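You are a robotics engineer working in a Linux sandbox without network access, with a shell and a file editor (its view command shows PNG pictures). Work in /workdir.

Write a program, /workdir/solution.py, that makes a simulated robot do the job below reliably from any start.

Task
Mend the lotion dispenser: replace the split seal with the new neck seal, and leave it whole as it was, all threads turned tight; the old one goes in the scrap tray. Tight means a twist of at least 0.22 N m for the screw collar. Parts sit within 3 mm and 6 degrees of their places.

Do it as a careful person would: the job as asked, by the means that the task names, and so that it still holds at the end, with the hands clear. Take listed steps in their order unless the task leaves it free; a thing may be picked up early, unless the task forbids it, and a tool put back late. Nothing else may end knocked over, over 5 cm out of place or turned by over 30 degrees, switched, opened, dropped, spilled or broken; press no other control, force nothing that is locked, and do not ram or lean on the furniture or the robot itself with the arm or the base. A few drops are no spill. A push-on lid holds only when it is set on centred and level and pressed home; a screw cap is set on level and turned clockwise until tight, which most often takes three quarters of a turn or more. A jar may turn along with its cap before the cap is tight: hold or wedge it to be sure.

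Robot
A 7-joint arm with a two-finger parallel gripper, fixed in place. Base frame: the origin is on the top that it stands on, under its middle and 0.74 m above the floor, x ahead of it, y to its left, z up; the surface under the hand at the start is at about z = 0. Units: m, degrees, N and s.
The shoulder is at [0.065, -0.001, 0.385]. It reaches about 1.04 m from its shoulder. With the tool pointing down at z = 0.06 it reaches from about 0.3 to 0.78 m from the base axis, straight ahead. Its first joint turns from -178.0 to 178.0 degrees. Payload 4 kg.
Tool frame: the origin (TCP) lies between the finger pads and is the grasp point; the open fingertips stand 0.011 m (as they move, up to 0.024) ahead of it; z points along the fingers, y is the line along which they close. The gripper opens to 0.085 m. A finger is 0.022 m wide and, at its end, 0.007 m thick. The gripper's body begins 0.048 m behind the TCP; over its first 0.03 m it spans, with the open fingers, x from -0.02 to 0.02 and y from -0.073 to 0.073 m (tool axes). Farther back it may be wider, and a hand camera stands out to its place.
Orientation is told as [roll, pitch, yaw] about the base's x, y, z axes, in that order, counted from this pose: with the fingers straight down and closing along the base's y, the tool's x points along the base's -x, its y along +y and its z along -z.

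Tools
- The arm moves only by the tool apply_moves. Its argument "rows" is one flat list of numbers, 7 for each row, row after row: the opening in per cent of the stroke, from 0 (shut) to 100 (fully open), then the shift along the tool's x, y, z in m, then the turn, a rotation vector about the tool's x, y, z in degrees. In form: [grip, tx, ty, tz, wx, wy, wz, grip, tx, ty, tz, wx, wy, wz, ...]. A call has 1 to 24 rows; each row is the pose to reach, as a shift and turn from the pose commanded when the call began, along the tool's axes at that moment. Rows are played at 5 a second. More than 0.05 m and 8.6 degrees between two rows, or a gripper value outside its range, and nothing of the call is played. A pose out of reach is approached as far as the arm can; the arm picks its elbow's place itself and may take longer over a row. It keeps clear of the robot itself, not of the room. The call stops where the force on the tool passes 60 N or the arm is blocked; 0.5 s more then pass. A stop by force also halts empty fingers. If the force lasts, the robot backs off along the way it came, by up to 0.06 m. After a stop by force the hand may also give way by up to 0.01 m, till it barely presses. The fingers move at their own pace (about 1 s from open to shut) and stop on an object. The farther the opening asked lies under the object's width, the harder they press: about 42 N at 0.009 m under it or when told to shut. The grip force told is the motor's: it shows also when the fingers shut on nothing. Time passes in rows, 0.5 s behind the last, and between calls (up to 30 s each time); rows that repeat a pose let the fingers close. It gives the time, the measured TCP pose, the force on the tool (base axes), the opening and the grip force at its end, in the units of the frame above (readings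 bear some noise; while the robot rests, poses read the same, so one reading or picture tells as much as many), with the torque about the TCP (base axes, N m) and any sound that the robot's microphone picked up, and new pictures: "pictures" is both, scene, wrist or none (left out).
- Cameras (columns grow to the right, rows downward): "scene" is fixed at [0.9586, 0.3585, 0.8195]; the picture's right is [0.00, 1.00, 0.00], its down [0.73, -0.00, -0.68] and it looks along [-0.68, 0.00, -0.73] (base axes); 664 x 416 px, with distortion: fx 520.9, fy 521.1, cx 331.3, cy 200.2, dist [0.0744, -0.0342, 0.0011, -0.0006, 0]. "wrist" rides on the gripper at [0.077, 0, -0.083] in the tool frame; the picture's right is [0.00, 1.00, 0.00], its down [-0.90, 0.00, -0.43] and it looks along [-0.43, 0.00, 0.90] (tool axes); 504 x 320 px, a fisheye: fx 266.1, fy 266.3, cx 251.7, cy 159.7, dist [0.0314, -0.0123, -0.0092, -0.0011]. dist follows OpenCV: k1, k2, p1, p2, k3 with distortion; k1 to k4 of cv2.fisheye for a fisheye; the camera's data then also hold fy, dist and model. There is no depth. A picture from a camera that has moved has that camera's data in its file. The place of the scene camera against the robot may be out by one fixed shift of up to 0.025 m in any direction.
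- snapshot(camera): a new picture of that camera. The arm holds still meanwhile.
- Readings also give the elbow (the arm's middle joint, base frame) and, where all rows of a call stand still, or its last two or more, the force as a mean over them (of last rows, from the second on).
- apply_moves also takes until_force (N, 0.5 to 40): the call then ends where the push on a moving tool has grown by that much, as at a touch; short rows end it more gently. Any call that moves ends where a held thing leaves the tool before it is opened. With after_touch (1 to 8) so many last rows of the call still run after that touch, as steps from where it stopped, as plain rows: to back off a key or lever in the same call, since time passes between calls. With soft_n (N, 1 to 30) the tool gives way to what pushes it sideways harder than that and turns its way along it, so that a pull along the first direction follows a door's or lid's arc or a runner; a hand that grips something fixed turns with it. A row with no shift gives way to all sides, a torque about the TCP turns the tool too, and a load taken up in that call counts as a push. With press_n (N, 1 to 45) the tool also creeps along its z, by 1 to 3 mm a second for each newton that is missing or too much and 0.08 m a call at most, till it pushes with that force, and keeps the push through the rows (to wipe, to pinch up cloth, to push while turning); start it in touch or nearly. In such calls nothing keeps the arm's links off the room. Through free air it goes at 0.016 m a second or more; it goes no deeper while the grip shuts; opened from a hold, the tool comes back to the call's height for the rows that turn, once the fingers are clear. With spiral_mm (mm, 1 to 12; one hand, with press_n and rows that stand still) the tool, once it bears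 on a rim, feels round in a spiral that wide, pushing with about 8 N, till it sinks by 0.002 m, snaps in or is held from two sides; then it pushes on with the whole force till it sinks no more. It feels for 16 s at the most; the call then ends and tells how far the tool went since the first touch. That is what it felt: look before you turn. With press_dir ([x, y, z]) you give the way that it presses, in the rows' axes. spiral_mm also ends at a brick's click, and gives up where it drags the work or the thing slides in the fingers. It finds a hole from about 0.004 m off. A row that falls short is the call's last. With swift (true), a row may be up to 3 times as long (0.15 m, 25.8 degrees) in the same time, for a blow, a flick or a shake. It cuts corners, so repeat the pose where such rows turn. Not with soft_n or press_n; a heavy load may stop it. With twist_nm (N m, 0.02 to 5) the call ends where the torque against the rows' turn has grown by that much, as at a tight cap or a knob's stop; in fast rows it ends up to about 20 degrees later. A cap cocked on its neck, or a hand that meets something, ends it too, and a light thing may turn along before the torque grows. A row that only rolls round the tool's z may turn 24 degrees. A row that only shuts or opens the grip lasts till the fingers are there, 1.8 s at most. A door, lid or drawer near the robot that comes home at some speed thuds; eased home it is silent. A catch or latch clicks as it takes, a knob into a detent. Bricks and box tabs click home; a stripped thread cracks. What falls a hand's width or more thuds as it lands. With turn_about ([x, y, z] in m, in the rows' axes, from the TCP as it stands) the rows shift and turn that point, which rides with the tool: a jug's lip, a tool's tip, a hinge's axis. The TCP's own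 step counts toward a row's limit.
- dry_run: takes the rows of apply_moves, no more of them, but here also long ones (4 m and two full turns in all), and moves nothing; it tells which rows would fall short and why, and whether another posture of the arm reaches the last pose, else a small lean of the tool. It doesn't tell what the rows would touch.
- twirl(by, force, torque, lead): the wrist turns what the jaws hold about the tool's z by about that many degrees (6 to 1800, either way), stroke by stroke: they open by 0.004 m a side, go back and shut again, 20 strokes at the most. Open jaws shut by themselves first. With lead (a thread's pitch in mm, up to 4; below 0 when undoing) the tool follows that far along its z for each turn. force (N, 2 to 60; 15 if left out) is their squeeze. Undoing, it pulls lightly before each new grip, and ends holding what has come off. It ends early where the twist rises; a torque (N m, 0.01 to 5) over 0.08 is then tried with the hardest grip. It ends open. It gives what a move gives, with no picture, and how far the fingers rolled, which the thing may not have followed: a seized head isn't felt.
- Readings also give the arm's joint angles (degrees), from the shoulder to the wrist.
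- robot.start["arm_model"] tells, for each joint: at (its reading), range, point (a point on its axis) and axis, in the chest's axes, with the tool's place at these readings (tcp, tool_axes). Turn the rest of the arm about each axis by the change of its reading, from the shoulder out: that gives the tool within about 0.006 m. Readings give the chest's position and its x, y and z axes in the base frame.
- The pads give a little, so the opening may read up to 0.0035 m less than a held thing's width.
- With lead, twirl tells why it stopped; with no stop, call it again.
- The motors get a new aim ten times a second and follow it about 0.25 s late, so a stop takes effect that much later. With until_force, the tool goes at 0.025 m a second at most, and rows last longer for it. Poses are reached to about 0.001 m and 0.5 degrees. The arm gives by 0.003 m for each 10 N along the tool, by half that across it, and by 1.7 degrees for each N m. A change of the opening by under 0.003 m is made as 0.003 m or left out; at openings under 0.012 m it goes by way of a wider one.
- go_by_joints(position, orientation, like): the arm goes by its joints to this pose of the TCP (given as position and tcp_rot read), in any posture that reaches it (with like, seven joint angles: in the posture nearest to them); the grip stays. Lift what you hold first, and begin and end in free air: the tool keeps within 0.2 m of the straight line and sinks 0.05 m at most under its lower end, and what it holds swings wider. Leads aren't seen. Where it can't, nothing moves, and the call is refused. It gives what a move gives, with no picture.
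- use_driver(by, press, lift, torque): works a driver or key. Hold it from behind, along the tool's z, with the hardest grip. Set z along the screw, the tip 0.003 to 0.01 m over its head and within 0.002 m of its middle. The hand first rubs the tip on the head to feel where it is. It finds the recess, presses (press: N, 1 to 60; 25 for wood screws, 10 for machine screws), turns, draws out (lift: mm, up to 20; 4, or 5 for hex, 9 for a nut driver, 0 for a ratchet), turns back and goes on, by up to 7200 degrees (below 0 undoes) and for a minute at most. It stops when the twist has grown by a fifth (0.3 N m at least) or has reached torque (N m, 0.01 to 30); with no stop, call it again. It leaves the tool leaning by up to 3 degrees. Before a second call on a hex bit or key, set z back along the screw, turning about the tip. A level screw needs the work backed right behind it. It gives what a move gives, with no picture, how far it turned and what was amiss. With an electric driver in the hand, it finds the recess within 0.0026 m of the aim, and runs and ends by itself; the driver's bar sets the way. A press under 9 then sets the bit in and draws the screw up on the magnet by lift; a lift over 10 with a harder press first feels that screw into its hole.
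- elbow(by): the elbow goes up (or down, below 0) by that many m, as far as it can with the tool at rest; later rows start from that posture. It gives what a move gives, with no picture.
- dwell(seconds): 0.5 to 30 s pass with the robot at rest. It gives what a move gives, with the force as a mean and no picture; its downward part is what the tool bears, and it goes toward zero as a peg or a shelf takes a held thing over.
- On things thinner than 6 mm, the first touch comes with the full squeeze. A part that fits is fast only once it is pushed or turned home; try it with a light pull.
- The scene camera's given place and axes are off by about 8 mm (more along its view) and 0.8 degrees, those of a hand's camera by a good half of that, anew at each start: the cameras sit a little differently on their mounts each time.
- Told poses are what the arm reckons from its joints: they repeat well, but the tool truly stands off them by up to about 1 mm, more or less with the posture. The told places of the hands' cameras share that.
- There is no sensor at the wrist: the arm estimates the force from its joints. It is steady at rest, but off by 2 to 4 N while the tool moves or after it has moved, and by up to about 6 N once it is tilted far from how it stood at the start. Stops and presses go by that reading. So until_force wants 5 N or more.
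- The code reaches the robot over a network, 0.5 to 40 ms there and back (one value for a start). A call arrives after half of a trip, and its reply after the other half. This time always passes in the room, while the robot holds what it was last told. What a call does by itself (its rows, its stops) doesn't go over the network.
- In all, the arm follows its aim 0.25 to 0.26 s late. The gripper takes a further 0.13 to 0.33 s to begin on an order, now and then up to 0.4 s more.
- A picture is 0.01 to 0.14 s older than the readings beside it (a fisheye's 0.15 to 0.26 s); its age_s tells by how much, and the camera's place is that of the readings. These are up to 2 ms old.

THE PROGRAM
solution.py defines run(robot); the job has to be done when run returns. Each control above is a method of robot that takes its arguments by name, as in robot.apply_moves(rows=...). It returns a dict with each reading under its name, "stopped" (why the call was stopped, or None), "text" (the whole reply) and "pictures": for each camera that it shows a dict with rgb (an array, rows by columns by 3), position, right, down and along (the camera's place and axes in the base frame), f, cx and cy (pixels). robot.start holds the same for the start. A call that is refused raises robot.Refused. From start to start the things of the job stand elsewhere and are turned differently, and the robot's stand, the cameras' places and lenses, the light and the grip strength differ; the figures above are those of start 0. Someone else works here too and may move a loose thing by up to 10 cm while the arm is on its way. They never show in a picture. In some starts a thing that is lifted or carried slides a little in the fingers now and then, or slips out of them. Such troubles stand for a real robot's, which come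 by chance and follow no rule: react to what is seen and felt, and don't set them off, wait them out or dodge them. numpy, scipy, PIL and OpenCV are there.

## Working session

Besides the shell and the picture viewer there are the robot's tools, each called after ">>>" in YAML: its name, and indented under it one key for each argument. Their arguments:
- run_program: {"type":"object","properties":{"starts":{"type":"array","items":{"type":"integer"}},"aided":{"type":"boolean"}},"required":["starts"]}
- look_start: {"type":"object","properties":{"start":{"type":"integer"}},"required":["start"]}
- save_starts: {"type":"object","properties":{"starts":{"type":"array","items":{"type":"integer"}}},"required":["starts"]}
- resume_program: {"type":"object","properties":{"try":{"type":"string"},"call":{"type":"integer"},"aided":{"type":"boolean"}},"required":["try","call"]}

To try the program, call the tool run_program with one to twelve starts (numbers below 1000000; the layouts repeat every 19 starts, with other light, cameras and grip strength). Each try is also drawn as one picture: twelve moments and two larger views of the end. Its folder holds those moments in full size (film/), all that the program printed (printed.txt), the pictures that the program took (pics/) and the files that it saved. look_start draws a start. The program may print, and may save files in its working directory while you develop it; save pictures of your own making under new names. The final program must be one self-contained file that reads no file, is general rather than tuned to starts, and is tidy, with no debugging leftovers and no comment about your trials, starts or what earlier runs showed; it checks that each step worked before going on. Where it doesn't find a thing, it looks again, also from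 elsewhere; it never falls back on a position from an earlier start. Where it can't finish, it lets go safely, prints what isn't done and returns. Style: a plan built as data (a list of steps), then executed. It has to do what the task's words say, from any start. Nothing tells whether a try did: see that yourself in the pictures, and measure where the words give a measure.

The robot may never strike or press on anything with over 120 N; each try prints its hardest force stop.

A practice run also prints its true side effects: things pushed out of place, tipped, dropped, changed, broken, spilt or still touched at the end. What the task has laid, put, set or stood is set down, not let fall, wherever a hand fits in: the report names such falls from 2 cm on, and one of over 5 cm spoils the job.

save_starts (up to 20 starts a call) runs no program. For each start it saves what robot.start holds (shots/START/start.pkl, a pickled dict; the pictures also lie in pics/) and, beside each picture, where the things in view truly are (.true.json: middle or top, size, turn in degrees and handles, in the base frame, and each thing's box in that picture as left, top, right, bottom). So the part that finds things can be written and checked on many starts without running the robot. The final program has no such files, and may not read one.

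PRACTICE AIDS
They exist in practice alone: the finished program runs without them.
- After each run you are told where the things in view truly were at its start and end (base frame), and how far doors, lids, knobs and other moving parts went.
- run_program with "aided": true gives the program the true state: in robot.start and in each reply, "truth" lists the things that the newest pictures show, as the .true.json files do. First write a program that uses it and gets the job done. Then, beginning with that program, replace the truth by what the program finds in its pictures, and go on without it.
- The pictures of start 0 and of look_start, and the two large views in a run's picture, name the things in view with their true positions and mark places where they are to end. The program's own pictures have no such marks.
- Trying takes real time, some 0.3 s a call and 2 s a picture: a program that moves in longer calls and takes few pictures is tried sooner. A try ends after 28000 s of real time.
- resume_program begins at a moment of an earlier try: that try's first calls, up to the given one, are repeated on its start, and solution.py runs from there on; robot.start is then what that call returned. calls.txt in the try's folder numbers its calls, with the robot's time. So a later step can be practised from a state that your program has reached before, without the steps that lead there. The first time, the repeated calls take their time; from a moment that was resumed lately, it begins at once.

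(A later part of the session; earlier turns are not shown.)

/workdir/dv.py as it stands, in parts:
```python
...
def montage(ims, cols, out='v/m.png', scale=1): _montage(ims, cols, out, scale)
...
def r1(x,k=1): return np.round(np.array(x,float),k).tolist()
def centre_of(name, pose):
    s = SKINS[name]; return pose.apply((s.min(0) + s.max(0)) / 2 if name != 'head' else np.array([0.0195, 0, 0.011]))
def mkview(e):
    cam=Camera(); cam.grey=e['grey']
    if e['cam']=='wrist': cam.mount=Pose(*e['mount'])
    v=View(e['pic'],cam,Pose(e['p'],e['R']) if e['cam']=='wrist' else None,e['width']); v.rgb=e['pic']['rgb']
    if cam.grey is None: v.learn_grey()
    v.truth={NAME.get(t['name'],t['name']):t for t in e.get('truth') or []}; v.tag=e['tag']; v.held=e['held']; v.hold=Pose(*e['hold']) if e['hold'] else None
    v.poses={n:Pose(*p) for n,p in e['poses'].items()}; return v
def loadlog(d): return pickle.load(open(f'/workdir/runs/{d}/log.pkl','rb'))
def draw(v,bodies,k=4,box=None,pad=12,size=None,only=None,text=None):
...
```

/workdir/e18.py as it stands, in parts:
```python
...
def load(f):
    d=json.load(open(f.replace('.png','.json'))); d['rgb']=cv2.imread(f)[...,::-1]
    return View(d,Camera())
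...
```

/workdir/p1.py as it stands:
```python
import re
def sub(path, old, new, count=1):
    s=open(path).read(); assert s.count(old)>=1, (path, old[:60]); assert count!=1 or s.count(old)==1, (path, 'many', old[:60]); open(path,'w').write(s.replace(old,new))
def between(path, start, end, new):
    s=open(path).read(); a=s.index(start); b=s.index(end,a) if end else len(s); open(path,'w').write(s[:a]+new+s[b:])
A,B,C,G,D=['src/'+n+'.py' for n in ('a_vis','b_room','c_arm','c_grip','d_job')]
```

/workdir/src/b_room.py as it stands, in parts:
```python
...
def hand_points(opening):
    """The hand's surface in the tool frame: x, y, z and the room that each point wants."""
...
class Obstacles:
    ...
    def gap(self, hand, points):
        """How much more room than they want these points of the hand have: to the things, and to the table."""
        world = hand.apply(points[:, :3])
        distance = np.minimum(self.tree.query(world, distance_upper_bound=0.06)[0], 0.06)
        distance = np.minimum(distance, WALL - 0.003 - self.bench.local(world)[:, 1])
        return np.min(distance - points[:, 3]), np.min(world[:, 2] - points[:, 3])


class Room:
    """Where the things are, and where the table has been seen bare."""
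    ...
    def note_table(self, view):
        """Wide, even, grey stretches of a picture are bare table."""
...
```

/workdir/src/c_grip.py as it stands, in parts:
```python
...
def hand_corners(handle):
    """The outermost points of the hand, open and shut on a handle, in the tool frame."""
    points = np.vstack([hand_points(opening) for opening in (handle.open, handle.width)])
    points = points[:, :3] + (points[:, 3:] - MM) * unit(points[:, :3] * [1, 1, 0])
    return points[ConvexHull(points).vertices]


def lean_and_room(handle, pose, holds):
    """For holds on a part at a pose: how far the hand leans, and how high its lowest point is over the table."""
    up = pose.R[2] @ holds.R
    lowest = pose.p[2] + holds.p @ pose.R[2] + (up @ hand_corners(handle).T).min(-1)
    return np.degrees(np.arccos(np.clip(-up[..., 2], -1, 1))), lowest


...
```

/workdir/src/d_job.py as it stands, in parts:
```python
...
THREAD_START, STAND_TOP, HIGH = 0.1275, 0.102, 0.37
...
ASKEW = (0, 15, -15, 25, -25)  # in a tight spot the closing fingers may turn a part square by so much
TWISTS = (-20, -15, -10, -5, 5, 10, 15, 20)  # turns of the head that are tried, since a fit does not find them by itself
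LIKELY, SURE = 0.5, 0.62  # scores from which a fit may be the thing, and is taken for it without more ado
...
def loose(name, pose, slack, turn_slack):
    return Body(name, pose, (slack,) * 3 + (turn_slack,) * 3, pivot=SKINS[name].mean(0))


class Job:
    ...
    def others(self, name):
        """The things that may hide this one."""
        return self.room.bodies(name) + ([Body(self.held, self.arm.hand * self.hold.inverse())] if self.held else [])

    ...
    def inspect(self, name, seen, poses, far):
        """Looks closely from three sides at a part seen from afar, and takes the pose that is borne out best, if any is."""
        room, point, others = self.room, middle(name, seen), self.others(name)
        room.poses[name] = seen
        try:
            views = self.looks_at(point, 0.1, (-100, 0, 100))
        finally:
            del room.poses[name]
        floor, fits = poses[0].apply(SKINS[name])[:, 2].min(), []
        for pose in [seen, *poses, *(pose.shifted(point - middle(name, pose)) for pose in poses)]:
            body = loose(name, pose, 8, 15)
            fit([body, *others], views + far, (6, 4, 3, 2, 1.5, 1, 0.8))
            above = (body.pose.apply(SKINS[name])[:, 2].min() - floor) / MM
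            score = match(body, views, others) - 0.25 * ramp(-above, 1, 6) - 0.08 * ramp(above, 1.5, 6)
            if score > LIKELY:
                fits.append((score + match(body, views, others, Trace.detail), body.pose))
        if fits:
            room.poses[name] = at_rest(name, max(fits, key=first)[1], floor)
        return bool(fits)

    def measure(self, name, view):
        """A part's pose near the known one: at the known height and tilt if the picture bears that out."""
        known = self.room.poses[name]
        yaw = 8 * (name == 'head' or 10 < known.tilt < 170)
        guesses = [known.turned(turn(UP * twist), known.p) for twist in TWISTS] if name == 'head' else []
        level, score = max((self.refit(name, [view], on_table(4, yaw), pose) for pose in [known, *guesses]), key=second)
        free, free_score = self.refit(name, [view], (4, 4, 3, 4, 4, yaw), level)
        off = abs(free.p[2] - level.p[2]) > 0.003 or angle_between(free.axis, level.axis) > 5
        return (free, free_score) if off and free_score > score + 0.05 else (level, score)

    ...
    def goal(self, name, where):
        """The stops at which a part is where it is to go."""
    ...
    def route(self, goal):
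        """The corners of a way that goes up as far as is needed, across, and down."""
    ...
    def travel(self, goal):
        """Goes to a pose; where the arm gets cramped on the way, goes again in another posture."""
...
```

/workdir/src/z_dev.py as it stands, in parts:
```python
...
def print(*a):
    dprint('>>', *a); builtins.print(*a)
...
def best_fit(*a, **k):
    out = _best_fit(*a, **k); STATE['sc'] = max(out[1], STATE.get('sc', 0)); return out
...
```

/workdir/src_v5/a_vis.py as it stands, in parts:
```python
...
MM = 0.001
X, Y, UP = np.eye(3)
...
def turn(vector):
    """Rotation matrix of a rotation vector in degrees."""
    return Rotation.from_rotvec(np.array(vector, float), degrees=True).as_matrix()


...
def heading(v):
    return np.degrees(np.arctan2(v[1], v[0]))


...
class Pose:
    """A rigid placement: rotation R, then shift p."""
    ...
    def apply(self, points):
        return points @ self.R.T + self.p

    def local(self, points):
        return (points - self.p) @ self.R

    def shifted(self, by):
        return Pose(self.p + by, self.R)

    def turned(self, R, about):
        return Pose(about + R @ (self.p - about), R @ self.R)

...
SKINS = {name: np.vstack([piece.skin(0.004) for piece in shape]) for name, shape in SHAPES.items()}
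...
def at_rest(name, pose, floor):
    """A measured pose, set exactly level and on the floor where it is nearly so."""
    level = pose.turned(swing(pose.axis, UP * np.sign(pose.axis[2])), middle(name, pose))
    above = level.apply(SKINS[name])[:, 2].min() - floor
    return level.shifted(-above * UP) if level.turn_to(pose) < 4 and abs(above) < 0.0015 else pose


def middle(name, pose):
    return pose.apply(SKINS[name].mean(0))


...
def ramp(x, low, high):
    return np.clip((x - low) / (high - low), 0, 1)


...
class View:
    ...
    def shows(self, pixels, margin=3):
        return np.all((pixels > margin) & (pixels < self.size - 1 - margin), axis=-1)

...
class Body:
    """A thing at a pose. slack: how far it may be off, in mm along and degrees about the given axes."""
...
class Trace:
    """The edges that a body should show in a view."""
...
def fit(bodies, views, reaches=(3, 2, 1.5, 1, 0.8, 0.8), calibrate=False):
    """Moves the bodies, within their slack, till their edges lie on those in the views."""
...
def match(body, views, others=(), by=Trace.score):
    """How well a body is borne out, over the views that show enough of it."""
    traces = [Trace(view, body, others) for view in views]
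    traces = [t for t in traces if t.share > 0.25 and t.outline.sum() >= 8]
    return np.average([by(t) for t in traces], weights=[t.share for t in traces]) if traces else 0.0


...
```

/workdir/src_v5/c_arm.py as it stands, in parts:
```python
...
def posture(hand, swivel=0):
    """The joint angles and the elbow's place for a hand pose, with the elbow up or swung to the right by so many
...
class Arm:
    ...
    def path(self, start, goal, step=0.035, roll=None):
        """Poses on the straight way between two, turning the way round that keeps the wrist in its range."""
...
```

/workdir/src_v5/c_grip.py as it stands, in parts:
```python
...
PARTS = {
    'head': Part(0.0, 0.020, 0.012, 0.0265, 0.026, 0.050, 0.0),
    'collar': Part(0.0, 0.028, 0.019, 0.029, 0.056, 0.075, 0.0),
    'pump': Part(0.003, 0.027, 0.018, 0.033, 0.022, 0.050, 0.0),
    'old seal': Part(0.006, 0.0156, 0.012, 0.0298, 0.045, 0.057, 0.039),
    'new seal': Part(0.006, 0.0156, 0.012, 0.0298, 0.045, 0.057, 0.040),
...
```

```bash
cd /workdir && cat > e41.py <<'EOF'
from dv import *
ims=[]
for f in sys.argv[1:]:
    c=pickle.load(open(f'v/cases/{f}.pkl','rb')); name=c['name']
    job=Job.__new__(Job); job.room=room=Room(); job.held=None
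    far=[mkview(e) for e in c['far']]; close=[mkview(e) for e in c['close']]; room.poses=dict(far[0].poses); others=job.others(name)
    S=[(s,Pose(*p),[Pose(*q) for q in qs]) for s,p,qs in pickle.load(open(f'v/sus/{f}.pkl','rb'))]
    s,seen,poses=S[0]; point=middle(name,seen); print(f,c['truth']); best=(0,None)
    for pose in [seen,*poses,*(p.shifted(point-middle(name,p)) for p in poses)]:
        b=loose(name,pose,8,15); fit([b,*others],close+far,(6,4,3,2,1.5,1,.8)); sc=match(b,close,others)
        print(round(pose.tilt),round(heading(pose.axis)),'->',round(b.pose.tilt),round(heading(b.pose.axis)),r1(centre_of(name,b.pose)*1000,0),round(sc,2),'low',r1(b.pose.apply(SKINS[name])[:,2].min()*1000), 'floor', r1(poses[0].apply(SKINS[name])[:,2].min()*1000))
        best=max(best,(sc,b),key=first)
    ims+=[draw(v,[best[1],*others],size=(330,330),only=[name],pad=25) for v in close]
montage(ims,3)
EOF
python3 e41.py 035_start214_048 035_start221_024
```

```text
035_start214_048 {'name': 'screw collar', 'centre': [-0.203, 0.598, 0.028], 'size': [0.056, 0.056, 0.028], 'yaw': -32.0, 'tilt': 90, 'foot_top_z': [-0.011, 0.068]}
93 77 -> 94 63 [-207.0, 597.0, 25.0] 0.46 low -4.5 floor 0.0
90 90 -> 90 87 [-216.0, 592.0, 28.0] 0.17 low -0.8 floor 0.0
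90 -90 -> 93 -95 [-215.0, 594.0, 25.0] 0.23 low -3.5 floor 0.0
90 -40 -> 92 -35 [-211.0, 590.0, 26.0] 0.21 low -2.2 floor 0.0
90 140 -> 91 140 [-215.0, 592.0, 21.0] 0.19 low -7.8 floor 0.0
90 90 -> 92 77 [-210.0, 594.0, 24.0] 0.26 low -4.7 floor 0.0
90 -90 -> 87 -109 [-211.0, 600.0, 22.0] 0.28 low -7.0 floor 0.0
90 -40 -> 92 -37 [-217.0, 596.0, 19.0] 0.28 low -9.4 floor 0.0
90 140 -> 92 144 [-211.0, 591.0, 23.0] 0.28 low -5.6 floor 0.0
035_start221_024 {'name': 'split seal', 'centre': [0.323, 0.612, 0.02], 'size': [0.045, 0.045, 0.016], 'yaw': 13.0, 'tilt': 61, 'foot_top_z': [-0.007, 0.048]}
92 29 -> 92 32 [318.0, 609.0, 17.0] 0.47 low -5.8 floor 0.0
90 30 -> 92 33 [318.0, 609.0, 18.0] 0.48 low -4.6 floor 0.0
90 -150 -> 92 -150 [321.0, 610.0, 20.0] 0.39 low -3.5 floor 0.0
90 90 -> 86 81 [322.0, 606.0, 20.0] 0.31 low -2.4 floor 0.0
90 -90 -> 93 -94 [317.0, 606.0, 21.0] 0.34 low -1.9 floor 0.0
90 160 -> 89 168 [325.0, 608.0, 19.0] 0.3 low -3.9 floor 0.0
90 -20 -> 93 -9 [323.0, 613.0, 18.0] 0.36 low -5.6 floor 0.0
90 30 -> 91 32 [318.0, 609.0, 16.0] 0.45 low -6.7 floor 0.0
90 -150 -> 93 -150 [321.0, 610.0, 18.0] 0.39 low -5.5 floor 0.0
90 90 -> 89 82 [321.0, 608.0, 22.0] 0.29 low -0.5 floor 0.0
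90 -90 -> 91 -100 [320.0, 610.0, 19.0] 0.35 low -3.6 floor 0.0
90 160 -> 90 167 [320.0, 610.0, 20.0] 0.29 low -2.9 floor 0.0
90 -20 -> 89 -8 [318.0, 614.0, 16.0] 0.32 low -6.3 floor 0.0
```

View /workdir/v/m.png

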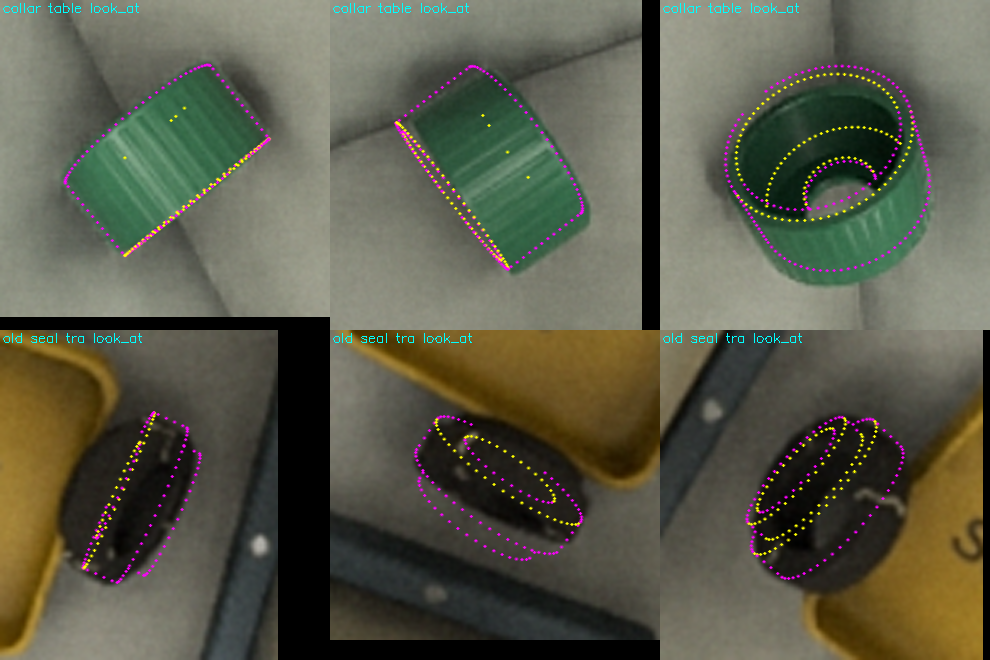

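```bash
cd /workdir && cat > p14.py <<'EOF'
from p1 import *
between(D, "        floor, fits = poses[0]", "    def measure(self", '''        floor = poses[0].apply(SKINS[name])[:, 2].min()

        def fitted(start):
            body = loose(name, start, 8, 15)
            fit([body, *others], views + far, (6, 4, 3, 2, 1.5, 1, 0.8))
            above = (body.pose.apply(SKINS[name])[:, 2].min() - floor) / MM
            outline = match(body, views, others) - 0.25 * ramp(-above, 1, 6) - 0.08 * ramp(above, 1.5, 6)
            return outline + match(body, views, others, Trace.detail), outline, body.pose

        best = max(map(fitted, [seen, *poses, *(pose.shifted(point - middle(name, pose)) for pose in poses)]), key=first)
        for _ in range(5):
            merit, score, pose = best
            if 0.25 < score < 0.8:
                tipped = [pose.turned(turn(pose.R @ by), middle(name, pose)) for by in TIPPINGS]
                best = max(best, *map(fitted, tipped), key=first)
            if best[0] < merit + 0.02:
                break
        if best[1] > SURE:
            room.poses[name] = at_rest(name, best[2], floor)
        return name in room.poses

''')
sub(D, "TWISTS = (", "TIPPINGS = [0 * X, 180 * X, 180 * Y] + [20 * way * axis for axis in (X, Y, UP) for way in (1, -1)]\nTWISTS = (")
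EOF
python3 p14.py; export OMP_NUM_THREADS=1; (python3 e40.py 0 2 035_start221 & python3 e40.py 1 2 035_start221; python3 e40.py 0 1 035_start214; wait)
```

```text
035_start221_033 old seal ghost far 0.58 rejected 
035_start221_049 old seal ghost far 0.59 rejected 
035_start221_024 old seal real far 0.76 sc 0.87 err 1 tilt 61/61 14s 
035_start221_067 old seal ghost far 0.53 rejected 
035_start221_043 old seal real far 0.69 rejected BAD
035_start214_015 head real far 0.95 sc 0.90 err 1 tilt 100/101 4s 
035_start214_024 head real far 0.94 sc 0.96 err 1 tilt 0/0 3s 
035_start214_036 collar real far 0.71 sc 0.94 err 1 tilt 90/90 5s 
035_start214_042 collar real far 0.81 sc 0.86 err 1 tilt 90/90 5s 
035_start221_055 old seal ghost far 0.60 rejected 
035_start214_048 collar real far 0.64 sc 0.94 err 1 tilt 90/90 7s 
035_start221_076 old seal ghost far 0.55 rejected 
```

```bash
cd /workdir && python3 e41.py 035_start221_043 | cut -c1-100; sed -i 's/TIPPINGS = .*/TIPPINGS = [0 * X, 180 * X, 180 * Y] + [angle * axis for axis in (X, Y, UP) for angle in (-45, -20, 20, 45)]/' src/d_job.py; python3 e40.py 0 1 035_start221_043
```

```text
035_start221_043 {'name': 'split seal', 'centre': [0.323, 0.612, 0.02], 'size': [0.045, 0.045, 0.016
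85 27 -> 75 25 [320.0, 613.0, 9.0] 0.35 low -13.8 floor 0.0
90 -150 -> 90 -147 [320.0, 610.0, 20.0] 0.35 low -3.0 floor 0.0
90 30 -> 88 35 [319.0, 609.0, 18.0] 0.44 low -4.8 floor 0.0
90 -150 -> 97 -153 [321.0, 614.0, 11.0] 0.44 low -12.9 floor 0.0
90 30 -> 83 31 [319.0, 612.0, 8.0] 0.4 low -14.4 floor 0.0
035_start221_043 old seal real far 0.69 rejected BAD
```

```bash
cd /workdir && cat > p15.py <<'EOF'
from p1 import *
between(D, "        floor = poses[0].apply", "        best = max(map(fitted, [seen", '''        floor = lowest(name, poses[0])

        def fitted(start):
            body = loose(name, start.shifted(UP * max(floor - lowest(name, start), 0)), 8, 15)
            fit([body, *others], views + far, (6, 4, 3, 2, 1.5, 1, 0.8))
            above = (lowest(name, body.pose) - floor) / MM
            outline = match(body, views, others) - 0.25 * ramp(-above, 1, 6) - 0.08 * ramp(above, 1.5, 6)
            return outline + match(body, views, others, Trace.detail), outline, body.pose

''')
sub(D, "if 0.25 < score < 0.8:", "if 0.1 < score < 0.8:")
sub(A, "    above = level.apply(SKINS[name])[:, 2].min() - floor\n", "    above = lowest(name, level) - floor\n")
sub(A, "def middle(name, pose):", '''def lowest(name, pose):
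    return pose.apply(SKINS[name])[:, 2].min()


def middle(name, pose):''')
sub(G, """    lowest = pose.p[2] + holds.p @ pose.R[2] + (up @ hand_corners(handle).T).min(-1)
    return np.degrees(np.arccos(np.clip(-up[..., 2], -1, 1))), lowest""", """    room = pose.p[2] + holds.p @ pose.R[2] + (up @ hand_corners(handle).T).min(-1)
    return np.degrees(np.arccos(np.clip(-up[..., 2], -1, 1))), room""")
EOF
python3 p15.py; grep -n "lowest" src/d_job.py; export OMP_NUM_THREADS=1;  (python3 e40.py 0 2 > v/i0.txt 2>&1 & python3 e40.py 1 2 > v/i1.txt 2>&1; wait); sort v/i0.txt v/i1.txt > v/new.txt; grep -E "BAD|221|Error" v/new.txt
```

```text
207:        floor = lowest(name, poses[0])
210:            body = loose(name, start.shifted(UP * max(floor - lowest(name, start), 0)), 8, 15)
212:            above = (lowest(name, body.pose) - floor) / MM
385:        lowest = max(min(start.p[2], 0.3), goal.p[2])
387:        for level in np.arange(lowest, max(lowest, HIGH) + 0.01, 0.02):
035_start221_024 old seal real far 0.76 sc 0.88 err 0 tilt 62/61 21s 
035_start221_033 old seal ghost far 0.58 rejected 
035_start221_043 old seal real far 0.69 sc 0.87 err 1 tilt 62/61 13s 
035_start221_049 old seal ghost far 0.59 rejected 
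035_start221_055 old seal ghost far 0.60 rejected 
035_start221_067 old seal ghost far 0.53 rejected 
035_start221_076 old seal ghost far 0.55 sc 0.97 err 271 tilt 70/61 20s BAD
```

```bash
cd /workdir && sed -i 's/        lowest = max(min(start.p\[2\], 0.3), goal.p\[2\])/        least = max(min(start.p[2], 0.3), goal.p[2])/; s/np.arange(lowest, max(lowest, HIGH)/np.arange(least, max(least, HIGH)/' src/d_job.py; cat > e42.py <<'EOF'
from dv import *
ims=[]
for f in sys.argv[1:]:
    c=pickle.load(open(f'v/cases/{f}.pkl','rb')); name=c['name']
    job=Job.__new__(Job); job.room=room=Room(); job.held=None
    far=[mkview(e) for e in c['far']]; close=[mkview(e) for e in c['close']]; room.poses=dict(far[0].poses); others=job.others(name); seen=close[0].poses[name]
    S=[(s,Pose(*p),[Pose(*q) for q in qs]) for s,p,qs in pickle.load(open(f'v/sus/{f}.pkl','rb'))]
    S=[s for s in S if np.linalg.norm(middle(name,s[1])-middle(name,seen))<0.04]
    job.looks_at=lambda *a: close
    if job.inspect(name,S[0][1],S[0][2],far):
        b=Body(name,room.poses[name]); print([(round(t.share,2),t.outline.sum(),round(t.score(),2)) for t in (Trace(v,b,others) for v in close+far) if t.outline.sum()], match(b,far,others))
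        ims+=[draw(v,[b,*others],size=(330,330),only=[name],pad=40) for v in close]
montage(ims,3)
EOF
python3 e42.py 035_start221_076
```

```text
[(np.float64(0.24), np.int64(27), np.float32(0.12)), (np.float64(0.26), np.int64(28), np.float32(0.97)), (np.float64(0.18), np.int64(21), np.float32(0.34)), (np.float64(0.25), np.int64(15), np.float32(0.41)), (np.float64(0.19), np.int64(10), np.float32(0.67))] 0.4064856171607971
```

View /workdir/v/m.png

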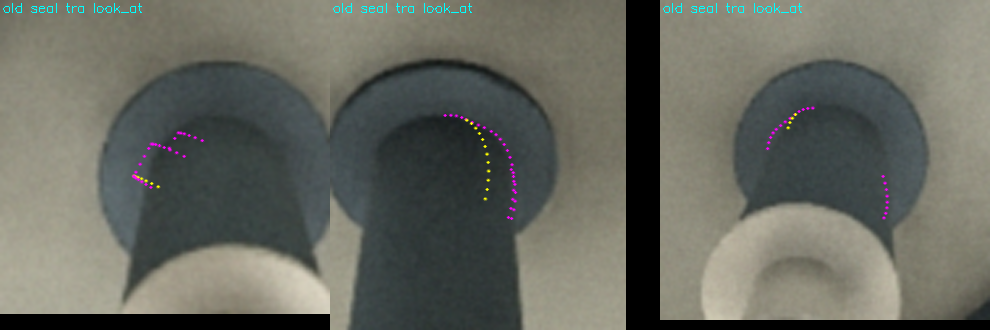

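```bash
cd /workdir && cat > p16.py <<'EOF'
from p1 import *
between(A, '''    """How well a body is borne out, over''', "def best_fit(", '''    """How well a body is borne out. Each view counts by how much of the body it shows."""
    traces = [trace for trace in (Trace(view, body, others) for view in views) if trace.outline.sum() >= 8]
    shares = [trace.share for trace in traces]
    return np.average([by(trace) for trace in traces], weights=shares) if max(shares, default=0) > 0.25 else 0.0


''')
EOF
python3 p16.py; export OMP_NUM_THREADS=1;  (python3 e40.py 0 2 035_start221 & python3 e40.py 1 2 035_start221 ; wait); awk '{for(i=1;i<=NF;i++) if($i=="err") print $(i+1)}' v/new.txt | sort -n | uniq -c | tr '\n' ';'
```

```text
035_start221_033 old seal ghost far 0.58 rejected 
035_start221_049 old seal ghost far 0.59 rejected 
035_start221_024 old seal real far 0.76 sc 0.88 err 0 tilt 62/61 22s 
035_start221_043 old seal real far 0.69 sc 0.87 err 1 tilt 62/61 13s 
035_start221_067 old seal ghost far 0.53 rejected 
035_start221_055 old seal ghost far 0.60 rejected 
035_start221_076 old seal ghost far 0.55 rejected 
     10 0;     50 1;     14 2;      1 3;      1 271;
```

```bash
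cd /workdir && cat > p17.py <<'EOF'
from p1 import *
between(D, "    def route(self", "    def travel(self", '''    def route(self, goal):
        """The corners of a way that goes up as far as is needed, across, and down. A held part is carried low."""
        arm, points = self.arm, hand_points(self.arm.opening)
        if self.held:
            skin = self.hold.local(SKINS[self.held][::4])
            points = np.vstack([points, np.c_[skin, np.zeros(len(skin))]])
        obstacles, start = self.room.obstacles(), arm.aim
        at_ends = max(min(*obstacles.gap(start, points), *obstacles.gap(goal, points)) - 0.003, 0.001)

        def free(a, b, margin):
            return all(min(obstacles.gap(pose, points)) > margin for pose in arm.path(a, b, 0.02))

        least = max(min(start.p[2], 0.3), goal.p[2])
        for level in np.arange(least, max(least, HIGH) + 0.01, 0.02):
            up, down = (pose.shifted(UP * max(level - pose.p[2], 0)) for pose in (start, goal))
            if free(up, down, min(0.008, at_ends)):
                break
        if self.held:
            margin, across = np.clip(at_ends, 0.01, 0.02), [up] + arm.path(up, down, 0.02)
            last = next((i for i, pose in enumerate(across) if free(pose, goal, margin)), len(across) - 1)
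            up, down = next((pose for pose in across[last::-1] if free(start, pose, margin)), up), across[last]
        return up, down, goal

''')
EOF
python3 p17.py; cat > e43.py <<'EOF'
# routes with held parts on logged layouts
from dv import *
class FakeArm(Arm):
    def __init__(s): pass
for run in sys.argv[1:]:
    log=loadlog(run); V=[mkview(e) for e in log[:7]]
    job=Job.__new__(Job); job.room=room=Room(); job.held=None; job.spout_turn=0; job.arm=arm=FakeArm()
    for v in V[:6]: v.camera=V[6].camera; room.note_table(v)
    room.bench=V[6].poses['nest']
    for a,b in zip(log,log[1:]):
        if a['held'] and b['held']:
            room.poses={n:Pose(*p) for n,p in a['poses'].items()}; job.held=a['held']; job.hold=Pose(*a['hold']); arm.aim=Pose(a['p'],a['R']); arm.opening=PARTS[job.held].shut
            arm.reply={'joint angles':posture(arm.aim).joints}; t0=time.time()
            print(a['tag'][:12],[r1(room.bench.local(p.p)*1000,0) for p in (arm.aim,*job.route(Pose(b['p'],b['R'])))],round(time.time()-t0,1))
EOF
python3 e43.py 034_start309 034_start317 | sed 's/\.0\b//g'
```

```text
head table c [[0, -1, 236], [-1, -40, 236], [-1, -40, 236], [-7, -177, 66]] 0.1
collar table [[-1, -2, 243], [-79, 159, 243], [-79, 159, 243], [-81, 164, 69]] 1.2
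pump stand c [[-1, 0, 292], [-18, 0, 292], [-18, 0, 292], [-161, -0, 249]] 0.1
old seal tra [[-2, -1, 187], [-2, -1, 187], [-2, -1, 187], [260, -101, 185]] 0.1Traceback (most recent call last):
  File "/workdir/e43.py", line 13, in <module>
    arm.reply={'joint angles':posture(arm.aim).joints}; t0=time.time()
                              ^^^^^^^^^^^^^^^^^^^^^^^
AttributeError: 'NoneType' object has no attribute 'joints'
```

```bash
cd /workdir && sed -i "s/arm.reply={'joint angles':posture(arm.aim).joints}/arm.reply={'joint angles':[0]*6+[wrap(heading(arm.aim.R[:,0])-bearing(arm.aim.p))]}/; s/,round(time.time()-t0,1))/,[r1(room.obstacles().gap(Pose(e['p'],e['R']),hand_points(arm.opening))[0]*1000,0) for e in (a,b)])/" e43.py; python3 e43.py 034_start309 034_start317 034_start313| sed 's/\.0\b//g'
```

```text
head table c [[0, -1, 236], [-1, -40, 236], [-1, -40, 236], [-7, -177, 66]] [21, 45]
collar table [[-1, -2, 243], [-79, 159, 243], [-79, 159, 243], [-81, 164, 69]] [28, 16]
pump stand c [[-1, 0, 292], [-18, 0, 292], [-18, 0, 292], [-161, -0, 249]] [52, 52]
old seal tra [[-2, -1, 187], [-2, -1, 187], [-2, -1, 187], [260, -101, 185]] [30, 52]
old seal tra [[260, -101, 185], [260, -101, 185], [260, -101, 185], [258, -105, 75]] [52, 32]
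old seal tra [[258, -105, 75], [258, -105, 75], [258, -105, 75], [259, -105, 75]] [34, 32]
new seal bot [[200, 72, 60], [200, 72, 186], [200, 72, 186], [-2, -2, 186]] [20, 29]
pump bottle  [[-160, 1, 251], [-160, 1, 290], [-160, 1, 290], [-2, -2, 290]] [52, 52]
collar bottl [[-79, 165, 60], [-79, 165, 236], [-79, 165, 236], [-2, 0, 236]] [25, 20]
head bottle  [[-7, -176, 58], [-7, -176, 236], [-7, -176, 236], [0, -1, 236]] [42, 21]
head table c [[-1, 0, 236], [-13, -35, 236], [-13, -35, 236], [-55, -157, 66]] [21, 24]
collar table [[0, 1, 243], [16, -45, 243], [16, -45, 243], [82, -229, 69]] [27, 52]
pump stand c [[1, -0, 292], [-35, -0, 292], [-35, -0, 292], [-160, 1, 249]] [52, 52]
old seal tra [[-1, -0, 188], [-1, -0, 188], [-1, -0, 188], [156, 16, 185]] [31, 52]
old seal tra [[156, 16, 185], [156, 16, 185], [156, 16, 185], [157, 15, 75]] [52, 37]
new seal bot [[54, -116, 61], [54, -116, 184], [54, -116, 184], [0, 1, 184]] [29, 27]
pump bottle  [[-159, 1, 251], [-159, 1, 290], [-159, 1, 290], [0, 0, 290]] [52, 52]
collar bottl [[84, -230, 60], [12, -35, 235], [6, -17, 235], [-1, 0, 235]] [52, 20]
head bottle  [[-55, -158, 58], [-55, -158, 235], [-55, -158, 235], [-1, 0, 235]] [25, 20]
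head table c [[0, -0, 236], [-1, -40, 236], [-1, -40, 236], [-5, -179, 67]] [21, 45]
collar table [[-0, -0, 244], [-25, -32, 244], [-25, -32, 244], [-115, -152, 68]] [28, 52]
pump stand c [[-0, -0, 292], [-18, -0, 292], [-18, -0, 292], [-162, -0, 249]] [52, 52]
old seal tra [[-5, -3, 187], [-5, -3, 187], [-5, -3, 187], [267, -96, 187]] [28, 52]
old seal tra [[267, -96, 187], [267, -96, 187], [267, -96, 187], [267, -94, 76]] [52, 31]
new seal bot [[146, -17, 61], [146, -17, 185], [146, -17, 185], [-0, -2, 185]] [29, 28]
pump bottle  [[-160, 0, 251], [-160, 0, 290], [-160, 0, 290], [-0, -1, 290]] [52, 52]
collar bottl [[-115, -152, 60], [-115, -152, 235], [-115, -152, 235], [-1, -1, 235]] [52, 20]
head bottle  [[-4, -179, 58], [-4, -179, 235], [-4, -179, 235], [1, -1, 235]] [44, 20]
```

```bash
cd /workdir && cat > p18.py <<'EOF'
from p1 import *
between(D, "        if self.held:\n            margin, across", "    def travel(self", '''        if not self.held:
            return up, down, goal
        margin, across = np.clip(at_ends, 0.008, 0.015), [up] + arm.path(up, down, 0.02)
        joins = [i for i, pose in enumerate(across) if i == 0 or free(start, pose, margin)]
        leaves = [j for j, pose in enumerate(across) if pose is across[-1] or free(pose, goal, margin)]
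        ways = [(across[i], across[j], goal) for i in joins for j in leaves if i <= j]
        return min(ways, key=lambda way: sum(np.linalg.norm(b.p - a.p) for a, b in zip((start, *way), way)))

''')
EOF
python3 p18.py; python3 e43.py 034_start309 034_start317 | sed 's/\.0\b//g'; cat src/y_pump.py
```

```text
head table c [[0, -1, 236], [0, -1, 236], [-1, -20, 236], [-7, -177, 66]] [21, 45]
collar table [[-1, -2, 243], [-17, 32, 243], [-79, 159, 243], [-81, 164, 69]] [28, 16]
pump stand c [[-1, 0, 292], [-1, 0, 292], [-1, 0, 292], [-161, -0, 249]] [52, 52]
old seal tra [[-2, -1, 187], [-2, -1, 187], [-2, -1, 187], [260, -101, 185]] [30, 52]
old seal tra [[260, -101, 185], [260, -101, 185], [260, -101, 185], [258, -105, 75]] [52, 32]
old seal tra [[258, -105, 75], [258, -105, 75], [258, -105, 75], [259, -105, 75]] [34, 32]
new seal bot [[200, 72, 60], [53, 18, 186], [53, 18, 186], [-2, -2, 186]] [20, 29]
pump bottle  [[-160, 1, 251], [-2, -2, 290], [-2, -2, 290], [-2, -2, 290]] [52, 52]
collar bottl [[-79, 165, 60], [-18, 33, 236], [-18, 33, 236], [-2, 0, 236]] [25, 20]
head bottle  [[-7, -176, 58], [-1, -40, 236], [-1, -40, 236], [0, -1, 236]] [42, 21]
head table c [[-1, 0, 236], [-1, 0, 236], [-13, -35, 236], [-55, -157, 66]] [21, 24]
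collar table [[0, 1, 243], [0, 1, 243], [11, -30, 243], [82, -229, 69]] [27, 52]
pump stand c [[1, -0, 292], [1, -0, 292], [1, -0, 292], [-160, 1, 249]] [52, 52]
old seal tra [[-1, -0, 188], [-1, -0, 188], [-1, -0, 188], [156, 16, 185]] [31, 52]
old seal tra [[156, 16, 185], [156, 16, 185], [156, 16, 185], [157, 15, 75]] [52, 37]
new seal bot [[54, -116, 61], [41, -87, 184], [20, -43, 184], [0, 1, 184]] [29, 27]
pump bottle  [[-159, 1, 251], [-20, 0, 290], [-20, 0, 290], [0, 0, 290]] [52, 52]
collar bottl [[84, -230, 60], [12, -35, 235], [12, -35, 235], [-1, 0, 235]] [52, 20]
head bottle  [[-55, -158, 58], [-13, -35, 235], [-13, -35, 235], [-1, 0, 235]] [25, 20]

INJECT.update(p=1, only=['pump'])
def cycle(k):
    def step(job, *a):
        STATE['cycle'] = k; job.bring(*a)
    return step
PLAN = PLAN[:3] + [labelled(f'cycle {k} {w}', cycle(k), ('pump', w)) for k in range(3) for w in ('stand', 'bottle')]
_goal = Job.goal
def goal(self, name, where):
    if name == 'pump' and where == 'bottle': return [Stop(where, upright(self.room.poses['old seal'].p, SEATS[name]), 25)]
    return _goal(self, name, where)
Job.goal = goal
```

```bash
cd /workdir && ls && cat build.sh && wc -l src/*.py && ./build.sh z_dev && wc -l solution.py
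```

```text
build.sh
cam.py
colstat.py
dv.py
e1.py
e10.py
e11.py
e12.py
e13.py
e14.py
e15.py
e16.py
e17.py
e18.py
e19.py
e2.py
e20.py
e21.py
e22.py
e23.py
e24.py
e25.py
e26.py
e27.py
e28.py
e29.py
e3.py
e30.py
e31.py
e32.py
e33.py
e34.py
e35.py
e36.py
e37.py
e38.py
e39.py
e4.py
e40.py
e41.py
e42.py
e43.py
e5.py
e6.py
e7.py
e8.py
e9.py
lg.sh
mont.py
next.py
p1.py
p10.py
p11.py
p12.py
p13.py
p14.py
p15.py
p16.py
p17.py
p18.py
p2.py
p3.py
p4.py
p5.py
p6.py
p7.py
p8.py
p9.py
pics
runs
shots
solution.py
src
src_v1
src_v2
src_v3
src_v4
src_v5
start0
t1.py
v
x1.py
x10.py
x11.py
x12.py
x2.py
x3.py
x4.py
x5.py
x6.py
x7.py
x8.py
x9.py
xlib.py
#!/bin/bash
cd /workdir; cat src/[a-e]_*.py > solution.py; for x in "$@"; do cat src/$x.py >> solution.py; done; python3 -c "import ast;ast.parse(open('solution.py').read())"; wc -l solution.py
   590 src/a_vis.py
   169 src/b_room.py
   241 src/c_arm.py
   161 src/c_grip.py
   689 src/d_job.py
    25 src/y_drop.py
    13 src/y_exp.py
    32 src/y_inject.py
    12 src/y_pump.py
    18 src/y_touch.py
    78 src/z_dev.py
  2028 total
1928 solution.py
1928 solution.py
```

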